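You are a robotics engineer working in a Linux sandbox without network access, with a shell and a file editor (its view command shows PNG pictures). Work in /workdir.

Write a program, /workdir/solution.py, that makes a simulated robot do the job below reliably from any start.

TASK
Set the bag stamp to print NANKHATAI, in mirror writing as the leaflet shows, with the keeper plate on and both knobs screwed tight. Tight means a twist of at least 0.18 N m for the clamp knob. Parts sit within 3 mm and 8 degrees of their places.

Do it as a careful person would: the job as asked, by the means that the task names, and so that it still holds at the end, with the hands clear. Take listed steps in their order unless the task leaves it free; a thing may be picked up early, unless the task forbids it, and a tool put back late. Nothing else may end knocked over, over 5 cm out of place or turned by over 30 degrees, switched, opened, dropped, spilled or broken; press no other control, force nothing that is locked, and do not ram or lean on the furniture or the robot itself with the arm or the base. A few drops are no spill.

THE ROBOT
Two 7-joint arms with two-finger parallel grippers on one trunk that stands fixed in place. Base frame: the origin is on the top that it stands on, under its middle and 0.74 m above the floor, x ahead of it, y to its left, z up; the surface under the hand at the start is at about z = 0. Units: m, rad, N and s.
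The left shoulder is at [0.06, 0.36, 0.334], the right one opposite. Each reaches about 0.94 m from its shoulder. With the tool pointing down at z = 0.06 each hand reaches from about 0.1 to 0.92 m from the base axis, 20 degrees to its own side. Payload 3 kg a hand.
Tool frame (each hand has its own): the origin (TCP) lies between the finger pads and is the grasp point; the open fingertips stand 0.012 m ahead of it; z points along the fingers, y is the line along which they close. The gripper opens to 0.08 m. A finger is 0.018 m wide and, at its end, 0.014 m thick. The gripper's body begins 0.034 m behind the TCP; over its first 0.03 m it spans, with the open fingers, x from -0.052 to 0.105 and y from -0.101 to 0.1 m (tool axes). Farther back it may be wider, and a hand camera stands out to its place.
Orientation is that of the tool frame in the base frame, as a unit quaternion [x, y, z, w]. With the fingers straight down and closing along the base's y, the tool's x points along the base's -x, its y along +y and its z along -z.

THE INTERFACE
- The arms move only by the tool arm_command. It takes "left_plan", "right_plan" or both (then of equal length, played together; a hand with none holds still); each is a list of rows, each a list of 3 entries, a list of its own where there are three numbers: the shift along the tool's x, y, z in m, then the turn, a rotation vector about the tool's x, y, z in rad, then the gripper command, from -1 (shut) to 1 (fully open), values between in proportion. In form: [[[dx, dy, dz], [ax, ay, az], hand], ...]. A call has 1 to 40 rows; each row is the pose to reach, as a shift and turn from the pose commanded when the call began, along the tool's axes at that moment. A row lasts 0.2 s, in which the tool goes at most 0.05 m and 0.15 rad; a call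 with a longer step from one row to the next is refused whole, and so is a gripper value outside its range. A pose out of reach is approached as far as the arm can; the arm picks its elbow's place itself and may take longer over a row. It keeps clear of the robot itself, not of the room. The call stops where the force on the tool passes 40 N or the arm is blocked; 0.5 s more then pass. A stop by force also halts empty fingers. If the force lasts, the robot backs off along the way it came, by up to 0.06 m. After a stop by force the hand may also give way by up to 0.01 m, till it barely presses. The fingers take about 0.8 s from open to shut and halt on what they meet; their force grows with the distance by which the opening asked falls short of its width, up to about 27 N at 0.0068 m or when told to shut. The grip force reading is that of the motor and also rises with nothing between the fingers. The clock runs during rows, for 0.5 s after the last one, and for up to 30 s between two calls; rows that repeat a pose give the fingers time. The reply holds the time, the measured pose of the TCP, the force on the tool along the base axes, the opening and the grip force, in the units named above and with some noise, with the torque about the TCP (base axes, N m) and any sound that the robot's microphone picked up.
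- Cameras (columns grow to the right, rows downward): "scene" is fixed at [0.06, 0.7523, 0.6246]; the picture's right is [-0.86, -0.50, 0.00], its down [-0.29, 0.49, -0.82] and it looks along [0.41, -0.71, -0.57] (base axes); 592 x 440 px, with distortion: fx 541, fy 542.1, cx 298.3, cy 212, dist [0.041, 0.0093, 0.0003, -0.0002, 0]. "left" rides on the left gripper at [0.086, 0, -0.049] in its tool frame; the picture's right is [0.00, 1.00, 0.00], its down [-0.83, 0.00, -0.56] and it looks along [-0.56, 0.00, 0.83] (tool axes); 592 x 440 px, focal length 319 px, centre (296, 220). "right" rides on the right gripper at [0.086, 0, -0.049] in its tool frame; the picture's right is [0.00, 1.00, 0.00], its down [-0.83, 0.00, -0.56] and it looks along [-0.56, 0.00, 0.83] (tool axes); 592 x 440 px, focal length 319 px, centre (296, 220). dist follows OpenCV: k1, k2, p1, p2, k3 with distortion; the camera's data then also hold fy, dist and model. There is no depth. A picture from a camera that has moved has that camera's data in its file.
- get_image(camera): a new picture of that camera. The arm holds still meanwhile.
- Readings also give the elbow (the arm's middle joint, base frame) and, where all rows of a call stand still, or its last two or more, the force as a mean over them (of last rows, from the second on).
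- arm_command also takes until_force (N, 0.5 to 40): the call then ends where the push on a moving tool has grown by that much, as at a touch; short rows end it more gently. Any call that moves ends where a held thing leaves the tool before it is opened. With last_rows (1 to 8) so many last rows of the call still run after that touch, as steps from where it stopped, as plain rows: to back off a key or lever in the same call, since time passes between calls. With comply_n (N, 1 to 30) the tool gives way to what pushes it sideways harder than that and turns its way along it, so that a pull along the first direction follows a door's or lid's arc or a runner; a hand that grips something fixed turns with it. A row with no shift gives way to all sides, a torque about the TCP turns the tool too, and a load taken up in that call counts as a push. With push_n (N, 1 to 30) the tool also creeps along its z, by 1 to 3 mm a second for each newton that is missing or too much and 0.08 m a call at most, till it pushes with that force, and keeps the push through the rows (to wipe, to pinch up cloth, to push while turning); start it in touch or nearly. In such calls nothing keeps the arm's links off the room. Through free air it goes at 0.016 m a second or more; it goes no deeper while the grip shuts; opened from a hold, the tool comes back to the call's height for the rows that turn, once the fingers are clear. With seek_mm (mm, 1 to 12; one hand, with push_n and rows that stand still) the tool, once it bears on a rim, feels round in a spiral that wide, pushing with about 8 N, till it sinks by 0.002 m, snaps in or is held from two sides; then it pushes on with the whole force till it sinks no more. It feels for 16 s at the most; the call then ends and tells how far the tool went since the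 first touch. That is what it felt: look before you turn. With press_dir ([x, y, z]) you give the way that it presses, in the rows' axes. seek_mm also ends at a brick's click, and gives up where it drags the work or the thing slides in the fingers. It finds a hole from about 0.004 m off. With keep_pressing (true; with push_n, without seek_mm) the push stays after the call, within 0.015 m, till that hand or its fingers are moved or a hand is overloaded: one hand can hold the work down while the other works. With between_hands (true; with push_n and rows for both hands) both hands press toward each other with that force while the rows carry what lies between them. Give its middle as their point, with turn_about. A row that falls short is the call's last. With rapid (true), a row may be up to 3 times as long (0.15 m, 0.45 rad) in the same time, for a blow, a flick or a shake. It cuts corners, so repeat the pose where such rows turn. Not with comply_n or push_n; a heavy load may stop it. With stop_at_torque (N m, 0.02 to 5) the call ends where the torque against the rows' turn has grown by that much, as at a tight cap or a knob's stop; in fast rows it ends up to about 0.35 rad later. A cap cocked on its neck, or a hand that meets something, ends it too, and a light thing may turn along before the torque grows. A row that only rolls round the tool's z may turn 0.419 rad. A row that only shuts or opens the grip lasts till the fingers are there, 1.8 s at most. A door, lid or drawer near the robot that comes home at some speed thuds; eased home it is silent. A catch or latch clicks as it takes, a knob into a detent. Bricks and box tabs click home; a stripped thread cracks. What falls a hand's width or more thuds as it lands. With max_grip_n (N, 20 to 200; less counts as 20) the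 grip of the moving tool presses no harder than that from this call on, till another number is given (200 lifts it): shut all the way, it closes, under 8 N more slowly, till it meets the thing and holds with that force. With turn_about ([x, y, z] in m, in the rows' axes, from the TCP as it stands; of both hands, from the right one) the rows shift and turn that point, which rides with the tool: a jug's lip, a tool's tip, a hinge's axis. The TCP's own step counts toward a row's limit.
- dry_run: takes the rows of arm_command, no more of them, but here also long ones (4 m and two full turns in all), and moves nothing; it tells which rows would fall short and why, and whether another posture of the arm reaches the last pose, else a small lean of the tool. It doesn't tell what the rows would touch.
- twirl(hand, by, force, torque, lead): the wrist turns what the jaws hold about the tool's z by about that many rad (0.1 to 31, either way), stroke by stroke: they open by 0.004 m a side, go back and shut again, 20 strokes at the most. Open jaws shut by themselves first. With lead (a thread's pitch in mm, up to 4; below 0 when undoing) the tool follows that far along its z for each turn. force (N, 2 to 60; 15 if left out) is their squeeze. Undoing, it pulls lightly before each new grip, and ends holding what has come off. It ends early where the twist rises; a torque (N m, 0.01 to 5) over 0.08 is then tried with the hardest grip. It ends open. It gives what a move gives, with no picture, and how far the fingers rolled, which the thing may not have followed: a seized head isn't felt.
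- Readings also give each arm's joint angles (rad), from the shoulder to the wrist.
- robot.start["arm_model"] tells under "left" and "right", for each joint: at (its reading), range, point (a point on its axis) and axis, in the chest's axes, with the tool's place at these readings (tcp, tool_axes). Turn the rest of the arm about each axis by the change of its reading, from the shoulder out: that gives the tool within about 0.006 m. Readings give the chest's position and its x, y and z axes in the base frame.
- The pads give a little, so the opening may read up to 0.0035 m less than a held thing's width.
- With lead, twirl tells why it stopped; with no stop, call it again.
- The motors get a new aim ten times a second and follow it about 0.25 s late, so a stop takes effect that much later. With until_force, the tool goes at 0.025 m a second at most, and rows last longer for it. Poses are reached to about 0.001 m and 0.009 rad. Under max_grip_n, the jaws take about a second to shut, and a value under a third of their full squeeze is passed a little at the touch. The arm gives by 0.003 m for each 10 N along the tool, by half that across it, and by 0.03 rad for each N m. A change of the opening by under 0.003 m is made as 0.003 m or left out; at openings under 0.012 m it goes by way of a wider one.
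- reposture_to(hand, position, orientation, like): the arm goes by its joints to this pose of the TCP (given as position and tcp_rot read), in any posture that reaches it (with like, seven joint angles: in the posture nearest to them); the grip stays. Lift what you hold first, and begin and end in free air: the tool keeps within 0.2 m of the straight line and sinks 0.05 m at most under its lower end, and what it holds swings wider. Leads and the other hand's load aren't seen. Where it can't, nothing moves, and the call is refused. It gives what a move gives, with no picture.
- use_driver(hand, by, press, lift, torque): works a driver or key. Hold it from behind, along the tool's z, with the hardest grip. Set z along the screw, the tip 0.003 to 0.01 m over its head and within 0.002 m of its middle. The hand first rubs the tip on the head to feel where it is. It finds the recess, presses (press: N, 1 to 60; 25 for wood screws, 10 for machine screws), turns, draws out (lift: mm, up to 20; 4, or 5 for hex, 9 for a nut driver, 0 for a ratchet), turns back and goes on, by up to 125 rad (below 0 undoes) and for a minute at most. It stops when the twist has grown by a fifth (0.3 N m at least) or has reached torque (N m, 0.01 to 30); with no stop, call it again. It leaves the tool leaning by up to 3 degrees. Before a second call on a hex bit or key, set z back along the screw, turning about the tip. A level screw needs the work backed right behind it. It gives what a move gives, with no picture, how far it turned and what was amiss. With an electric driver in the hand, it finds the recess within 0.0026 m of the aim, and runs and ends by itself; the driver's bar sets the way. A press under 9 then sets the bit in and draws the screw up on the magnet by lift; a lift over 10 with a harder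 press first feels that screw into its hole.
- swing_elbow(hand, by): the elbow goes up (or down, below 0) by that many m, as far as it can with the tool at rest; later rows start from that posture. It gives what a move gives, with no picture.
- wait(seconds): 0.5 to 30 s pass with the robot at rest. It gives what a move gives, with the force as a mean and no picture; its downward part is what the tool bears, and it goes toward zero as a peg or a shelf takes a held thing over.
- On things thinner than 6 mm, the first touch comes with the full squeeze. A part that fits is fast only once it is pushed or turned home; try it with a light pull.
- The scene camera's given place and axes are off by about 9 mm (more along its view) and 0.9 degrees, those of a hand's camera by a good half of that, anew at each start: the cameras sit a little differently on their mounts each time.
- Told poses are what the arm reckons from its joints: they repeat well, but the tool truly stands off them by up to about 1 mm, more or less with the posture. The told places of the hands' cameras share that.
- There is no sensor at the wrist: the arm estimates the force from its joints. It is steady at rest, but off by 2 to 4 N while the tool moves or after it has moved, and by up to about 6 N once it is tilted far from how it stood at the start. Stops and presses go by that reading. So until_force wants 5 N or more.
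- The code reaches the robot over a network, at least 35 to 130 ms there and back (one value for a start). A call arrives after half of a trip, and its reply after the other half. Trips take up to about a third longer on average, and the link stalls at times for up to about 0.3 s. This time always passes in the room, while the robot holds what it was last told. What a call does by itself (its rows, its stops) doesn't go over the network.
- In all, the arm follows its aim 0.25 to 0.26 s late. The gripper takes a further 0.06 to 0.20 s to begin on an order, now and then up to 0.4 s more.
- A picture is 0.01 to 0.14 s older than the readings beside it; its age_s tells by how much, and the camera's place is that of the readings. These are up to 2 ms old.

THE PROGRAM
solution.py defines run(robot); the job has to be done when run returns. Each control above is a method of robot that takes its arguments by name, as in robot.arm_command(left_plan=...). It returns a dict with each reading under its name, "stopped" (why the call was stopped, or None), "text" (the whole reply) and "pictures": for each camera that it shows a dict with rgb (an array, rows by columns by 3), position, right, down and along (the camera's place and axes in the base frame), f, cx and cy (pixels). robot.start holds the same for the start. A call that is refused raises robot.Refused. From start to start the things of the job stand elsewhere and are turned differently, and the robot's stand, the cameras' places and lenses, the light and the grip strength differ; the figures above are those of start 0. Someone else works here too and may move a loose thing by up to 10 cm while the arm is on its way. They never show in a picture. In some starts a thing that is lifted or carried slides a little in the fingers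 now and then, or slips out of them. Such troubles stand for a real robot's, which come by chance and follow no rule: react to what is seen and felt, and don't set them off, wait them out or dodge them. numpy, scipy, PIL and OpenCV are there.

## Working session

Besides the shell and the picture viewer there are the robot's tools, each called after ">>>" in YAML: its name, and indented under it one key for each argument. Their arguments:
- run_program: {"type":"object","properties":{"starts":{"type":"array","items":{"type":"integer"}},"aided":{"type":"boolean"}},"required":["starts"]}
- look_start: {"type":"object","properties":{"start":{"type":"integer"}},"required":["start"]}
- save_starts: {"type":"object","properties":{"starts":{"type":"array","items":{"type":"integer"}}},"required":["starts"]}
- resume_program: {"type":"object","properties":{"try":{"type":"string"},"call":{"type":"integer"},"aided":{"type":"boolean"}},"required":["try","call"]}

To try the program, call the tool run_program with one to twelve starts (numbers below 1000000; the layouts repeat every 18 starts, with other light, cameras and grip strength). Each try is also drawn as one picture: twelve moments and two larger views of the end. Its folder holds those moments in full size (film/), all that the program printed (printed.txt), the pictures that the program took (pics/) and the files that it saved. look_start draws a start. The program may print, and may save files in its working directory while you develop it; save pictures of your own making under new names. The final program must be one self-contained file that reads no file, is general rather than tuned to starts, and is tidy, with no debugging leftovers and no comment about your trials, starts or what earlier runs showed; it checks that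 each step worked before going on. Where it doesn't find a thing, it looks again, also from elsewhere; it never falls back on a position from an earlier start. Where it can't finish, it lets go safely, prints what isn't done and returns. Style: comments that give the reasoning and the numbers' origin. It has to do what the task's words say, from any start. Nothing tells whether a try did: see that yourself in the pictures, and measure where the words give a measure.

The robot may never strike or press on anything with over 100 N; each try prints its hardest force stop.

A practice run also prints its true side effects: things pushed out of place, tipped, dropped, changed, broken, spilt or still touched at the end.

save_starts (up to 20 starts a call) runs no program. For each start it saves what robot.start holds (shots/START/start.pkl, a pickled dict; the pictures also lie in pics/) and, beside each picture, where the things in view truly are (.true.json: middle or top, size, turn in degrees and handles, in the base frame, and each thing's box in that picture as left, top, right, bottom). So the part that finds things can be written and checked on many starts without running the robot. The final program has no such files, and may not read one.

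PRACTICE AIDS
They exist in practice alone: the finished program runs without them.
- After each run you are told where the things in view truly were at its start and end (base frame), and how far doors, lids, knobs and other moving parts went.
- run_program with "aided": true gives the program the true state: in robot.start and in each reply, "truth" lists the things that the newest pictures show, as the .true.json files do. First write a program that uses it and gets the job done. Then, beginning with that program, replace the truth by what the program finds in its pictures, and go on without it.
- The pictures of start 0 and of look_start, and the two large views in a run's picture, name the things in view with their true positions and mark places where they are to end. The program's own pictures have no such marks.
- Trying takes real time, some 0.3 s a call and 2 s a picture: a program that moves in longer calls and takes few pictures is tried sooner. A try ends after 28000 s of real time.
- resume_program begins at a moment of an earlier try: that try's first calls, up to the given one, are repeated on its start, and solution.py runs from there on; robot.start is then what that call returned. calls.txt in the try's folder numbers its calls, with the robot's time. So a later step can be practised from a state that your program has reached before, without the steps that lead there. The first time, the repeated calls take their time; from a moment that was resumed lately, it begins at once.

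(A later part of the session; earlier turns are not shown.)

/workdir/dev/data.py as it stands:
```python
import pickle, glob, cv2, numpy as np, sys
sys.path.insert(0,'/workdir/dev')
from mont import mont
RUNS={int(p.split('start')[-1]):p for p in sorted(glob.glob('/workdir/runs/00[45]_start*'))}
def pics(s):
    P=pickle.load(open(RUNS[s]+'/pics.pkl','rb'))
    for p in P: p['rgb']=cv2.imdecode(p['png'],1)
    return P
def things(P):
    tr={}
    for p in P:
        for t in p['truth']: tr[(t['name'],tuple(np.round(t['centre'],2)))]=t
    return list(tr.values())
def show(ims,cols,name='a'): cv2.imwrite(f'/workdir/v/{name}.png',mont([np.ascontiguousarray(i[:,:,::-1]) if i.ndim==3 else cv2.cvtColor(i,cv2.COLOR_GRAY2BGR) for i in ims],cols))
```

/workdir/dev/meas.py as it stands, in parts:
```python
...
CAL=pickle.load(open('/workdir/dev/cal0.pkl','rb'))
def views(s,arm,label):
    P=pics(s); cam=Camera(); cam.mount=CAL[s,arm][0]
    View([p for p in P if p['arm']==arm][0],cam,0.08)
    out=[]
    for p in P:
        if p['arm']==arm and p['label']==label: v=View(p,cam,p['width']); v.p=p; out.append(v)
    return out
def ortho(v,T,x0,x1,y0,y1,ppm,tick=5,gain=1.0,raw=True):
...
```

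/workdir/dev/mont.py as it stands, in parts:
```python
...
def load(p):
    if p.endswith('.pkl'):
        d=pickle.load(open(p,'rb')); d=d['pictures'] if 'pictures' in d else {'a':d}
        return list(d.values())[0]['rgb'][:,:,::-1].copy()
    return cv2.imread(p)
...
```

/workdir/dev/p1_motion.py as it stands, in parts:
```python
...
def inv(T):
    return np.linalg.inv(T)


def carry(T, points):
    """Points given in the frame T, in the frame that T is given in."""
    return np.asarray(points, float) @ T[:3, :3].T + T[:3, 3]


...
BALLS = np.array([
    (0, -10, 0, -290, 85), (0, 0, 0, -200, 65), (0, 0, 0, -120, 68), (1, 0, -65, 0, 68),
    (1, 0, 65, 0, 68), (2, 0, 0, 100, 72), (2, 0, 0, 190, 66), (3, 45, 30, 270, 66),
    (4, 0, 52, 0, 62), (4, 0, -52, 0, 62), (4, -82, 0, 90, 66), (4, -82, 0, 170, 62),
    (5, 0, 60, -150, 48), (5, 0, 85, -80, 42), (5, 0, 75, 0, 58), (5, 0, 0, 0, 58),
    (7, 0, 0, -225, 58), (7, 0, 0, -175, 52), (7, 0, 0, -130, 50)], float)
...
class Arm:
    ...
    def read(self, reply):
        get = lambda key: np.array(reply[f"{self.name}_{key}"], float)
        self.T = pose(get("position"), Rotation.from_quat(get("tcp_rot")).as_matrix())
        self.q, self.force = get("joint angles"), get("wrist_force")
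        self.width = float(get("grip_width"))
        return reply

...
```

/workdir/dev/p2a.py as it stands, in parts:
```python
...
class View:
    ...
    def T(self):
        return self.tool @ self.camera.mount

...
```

View /workdir/v/a.png

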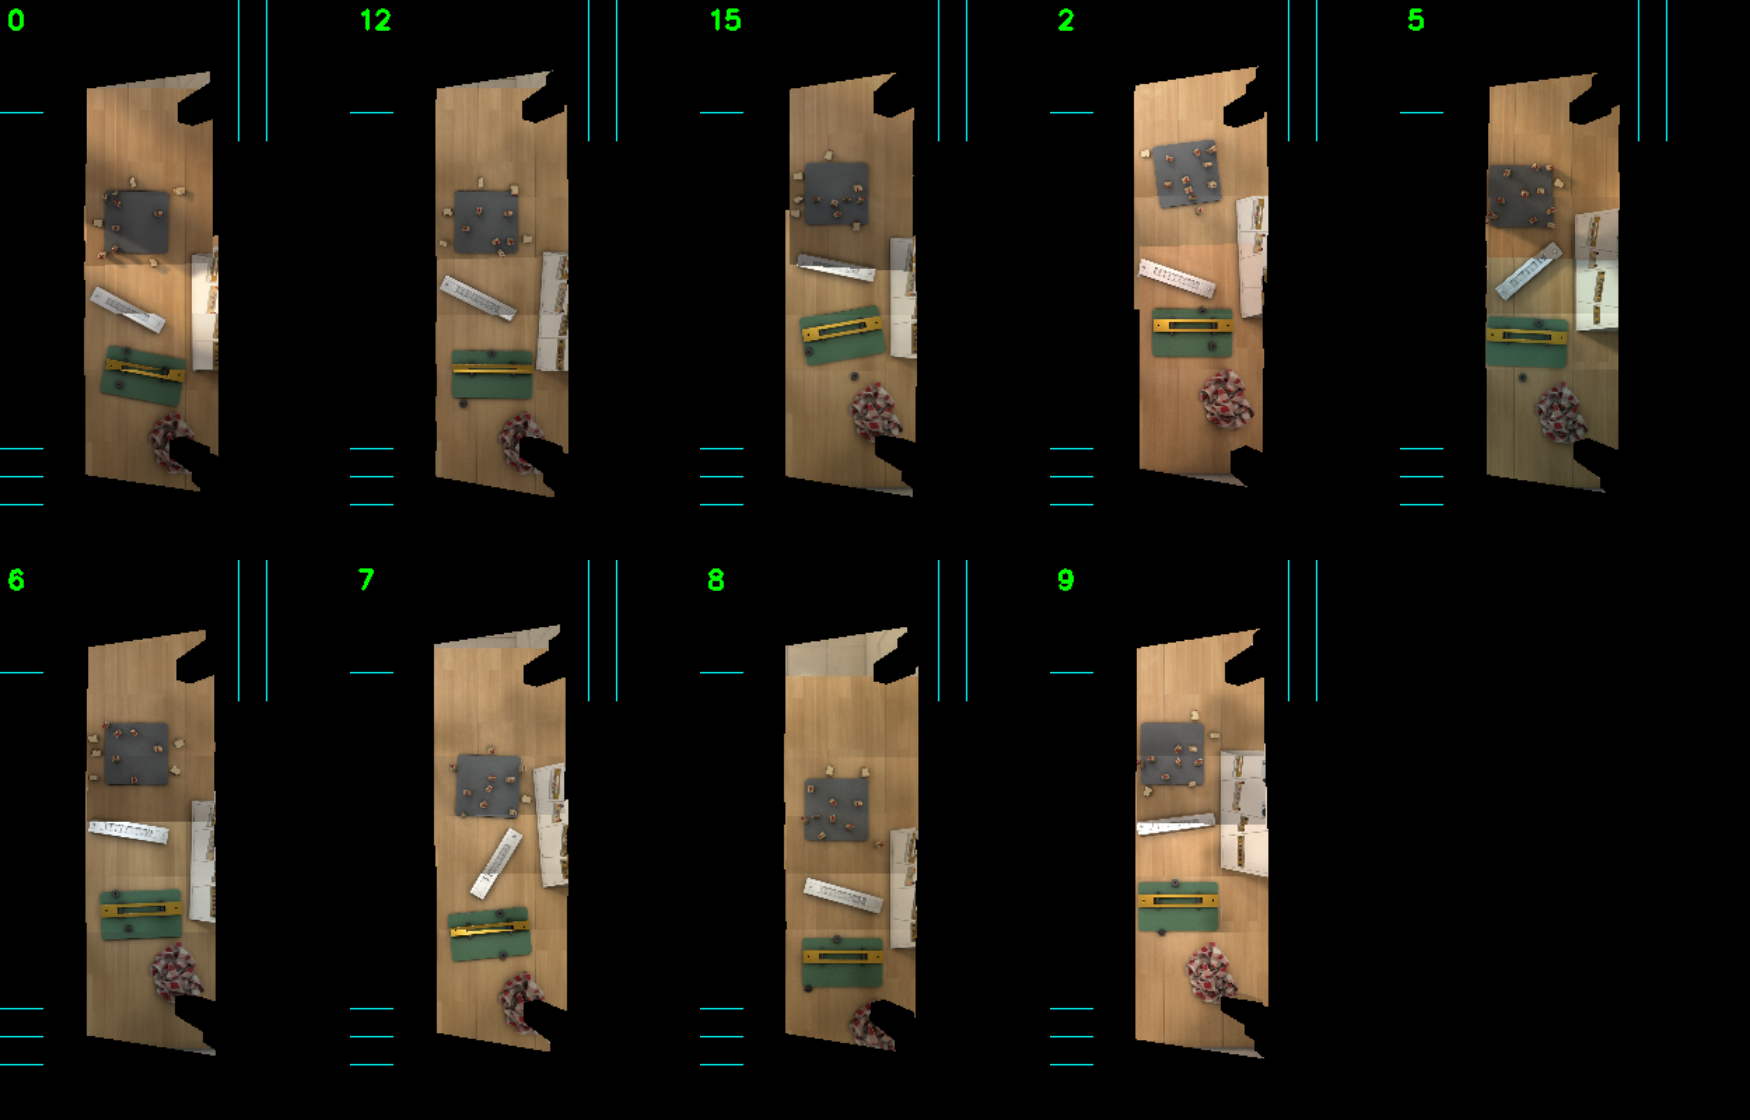

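```bash
cd /workdir
cat > dev/t11.py <<'E'
exec(open('/workdir/dev/meas.py').read())
ims=[]
for s,k in ((0,1),(5,0),(2,1),(9,2)):
    v=views(s,'left','board')[k]
    g=lambda x,a,b:(np.clip((x-a)/(b-a),0,1)*255).astype(np.uint8)
    w=cv2.GaussianBlur(v.u-0.62*v.v,(0,0),1.0)
    ims+=[v.p['rgb'],g(w,-0.04,0.1),g(v.u,-0.1,0.3)]
show(ims,3)
E
python3 dev/t11.py
```

```text
(no output)
```

View /workdir/v/a.png

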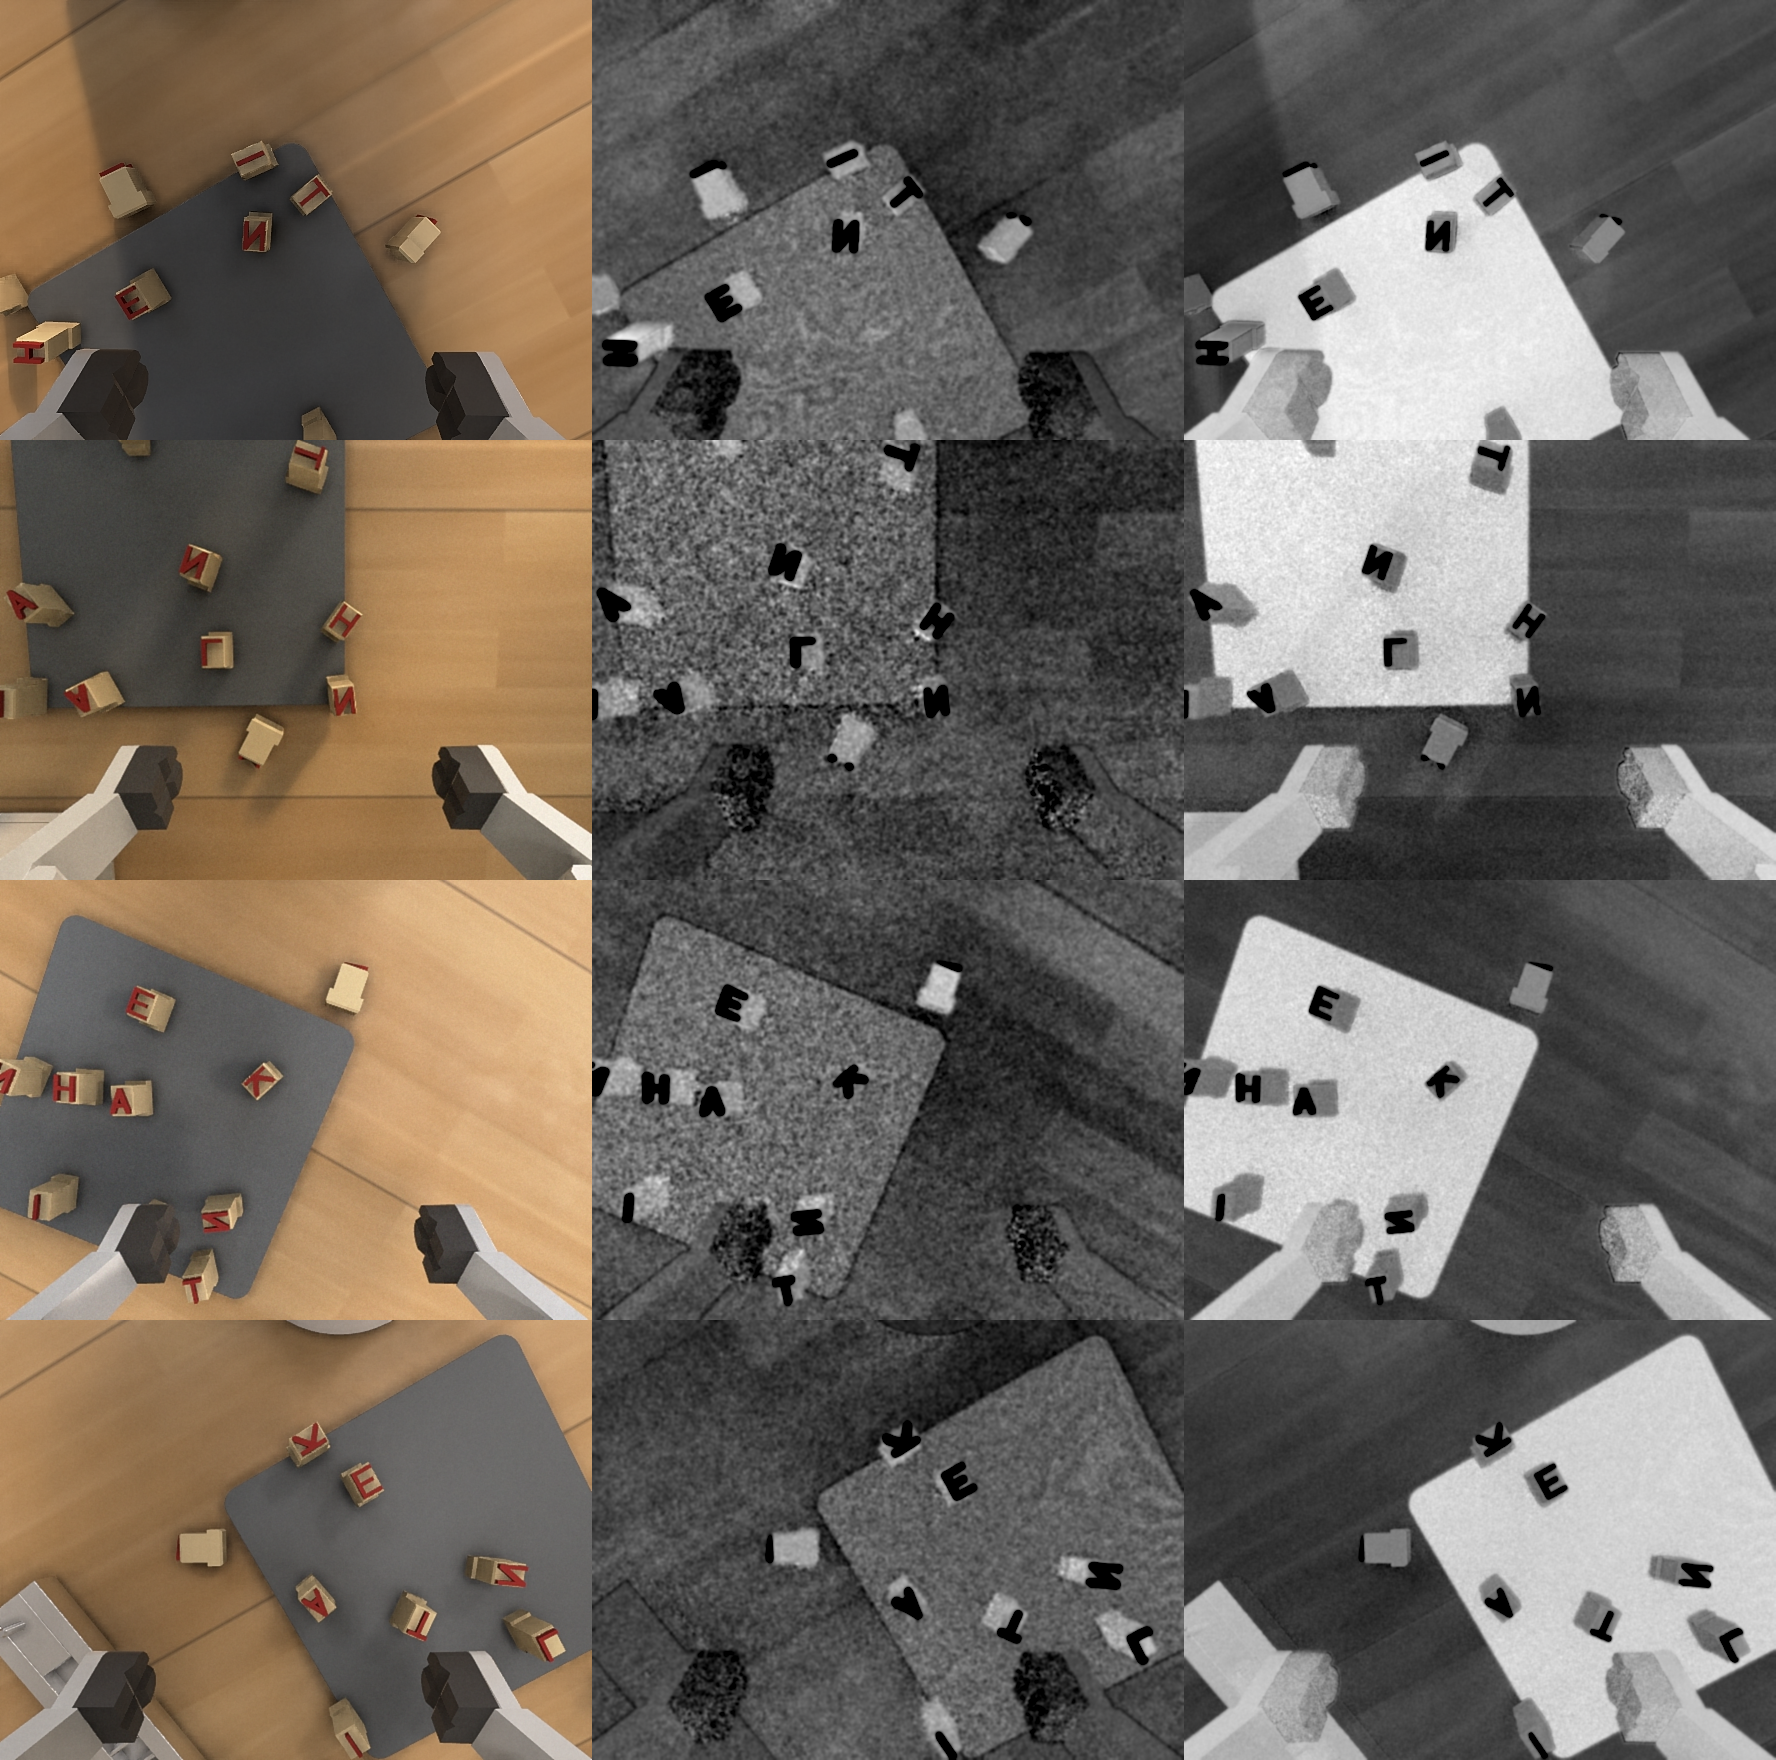

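```bash
cd /workdir && cat > dev/t12.py <<'E'
exec(open('/workdir/dev/meas.py').read())
P=pickle.load(open('/workdir/runs/006_start0/pics.pkl','rb'))
ims=[]
for i,(x0,y0) in ((4,(200,0)),(5,(190,0)),(11,(195,0))):
    im=cv2.imdecode(P[i]['png'],1)[y0:y0+320,x0:x0+190]; ims.append(cv2.resize(im,None,fx=3,fy=3,interpolation=cv2.INTER_CUBIC))
show(ims,3)
ims=[]
for s,k in ((0,0),(0,3),(7,3),(5,1),(8,4)):
    v=views(s,'left','calib')[k]; T=CAL[s,'left'][1]
    print(s,carry(inv(T),v.T[:3,3])*1e3)
    ims.append(ortho(v,T,-90,90,-17,17,9.5))
show(ims,1,'b')
E
python3 dev/t12.py
```

```text
0 [-19.56852338   5.62071914 188.89402071]
0 [  4.60502627  29.92628207 156.1477737 ]
7 [  1.31265229  30.12568813 168.34196481]
5 [  3.0670575  -89.9045022  167.02906307]
8 [-87.21463884 -93.4747398  187.3025814 ]
```

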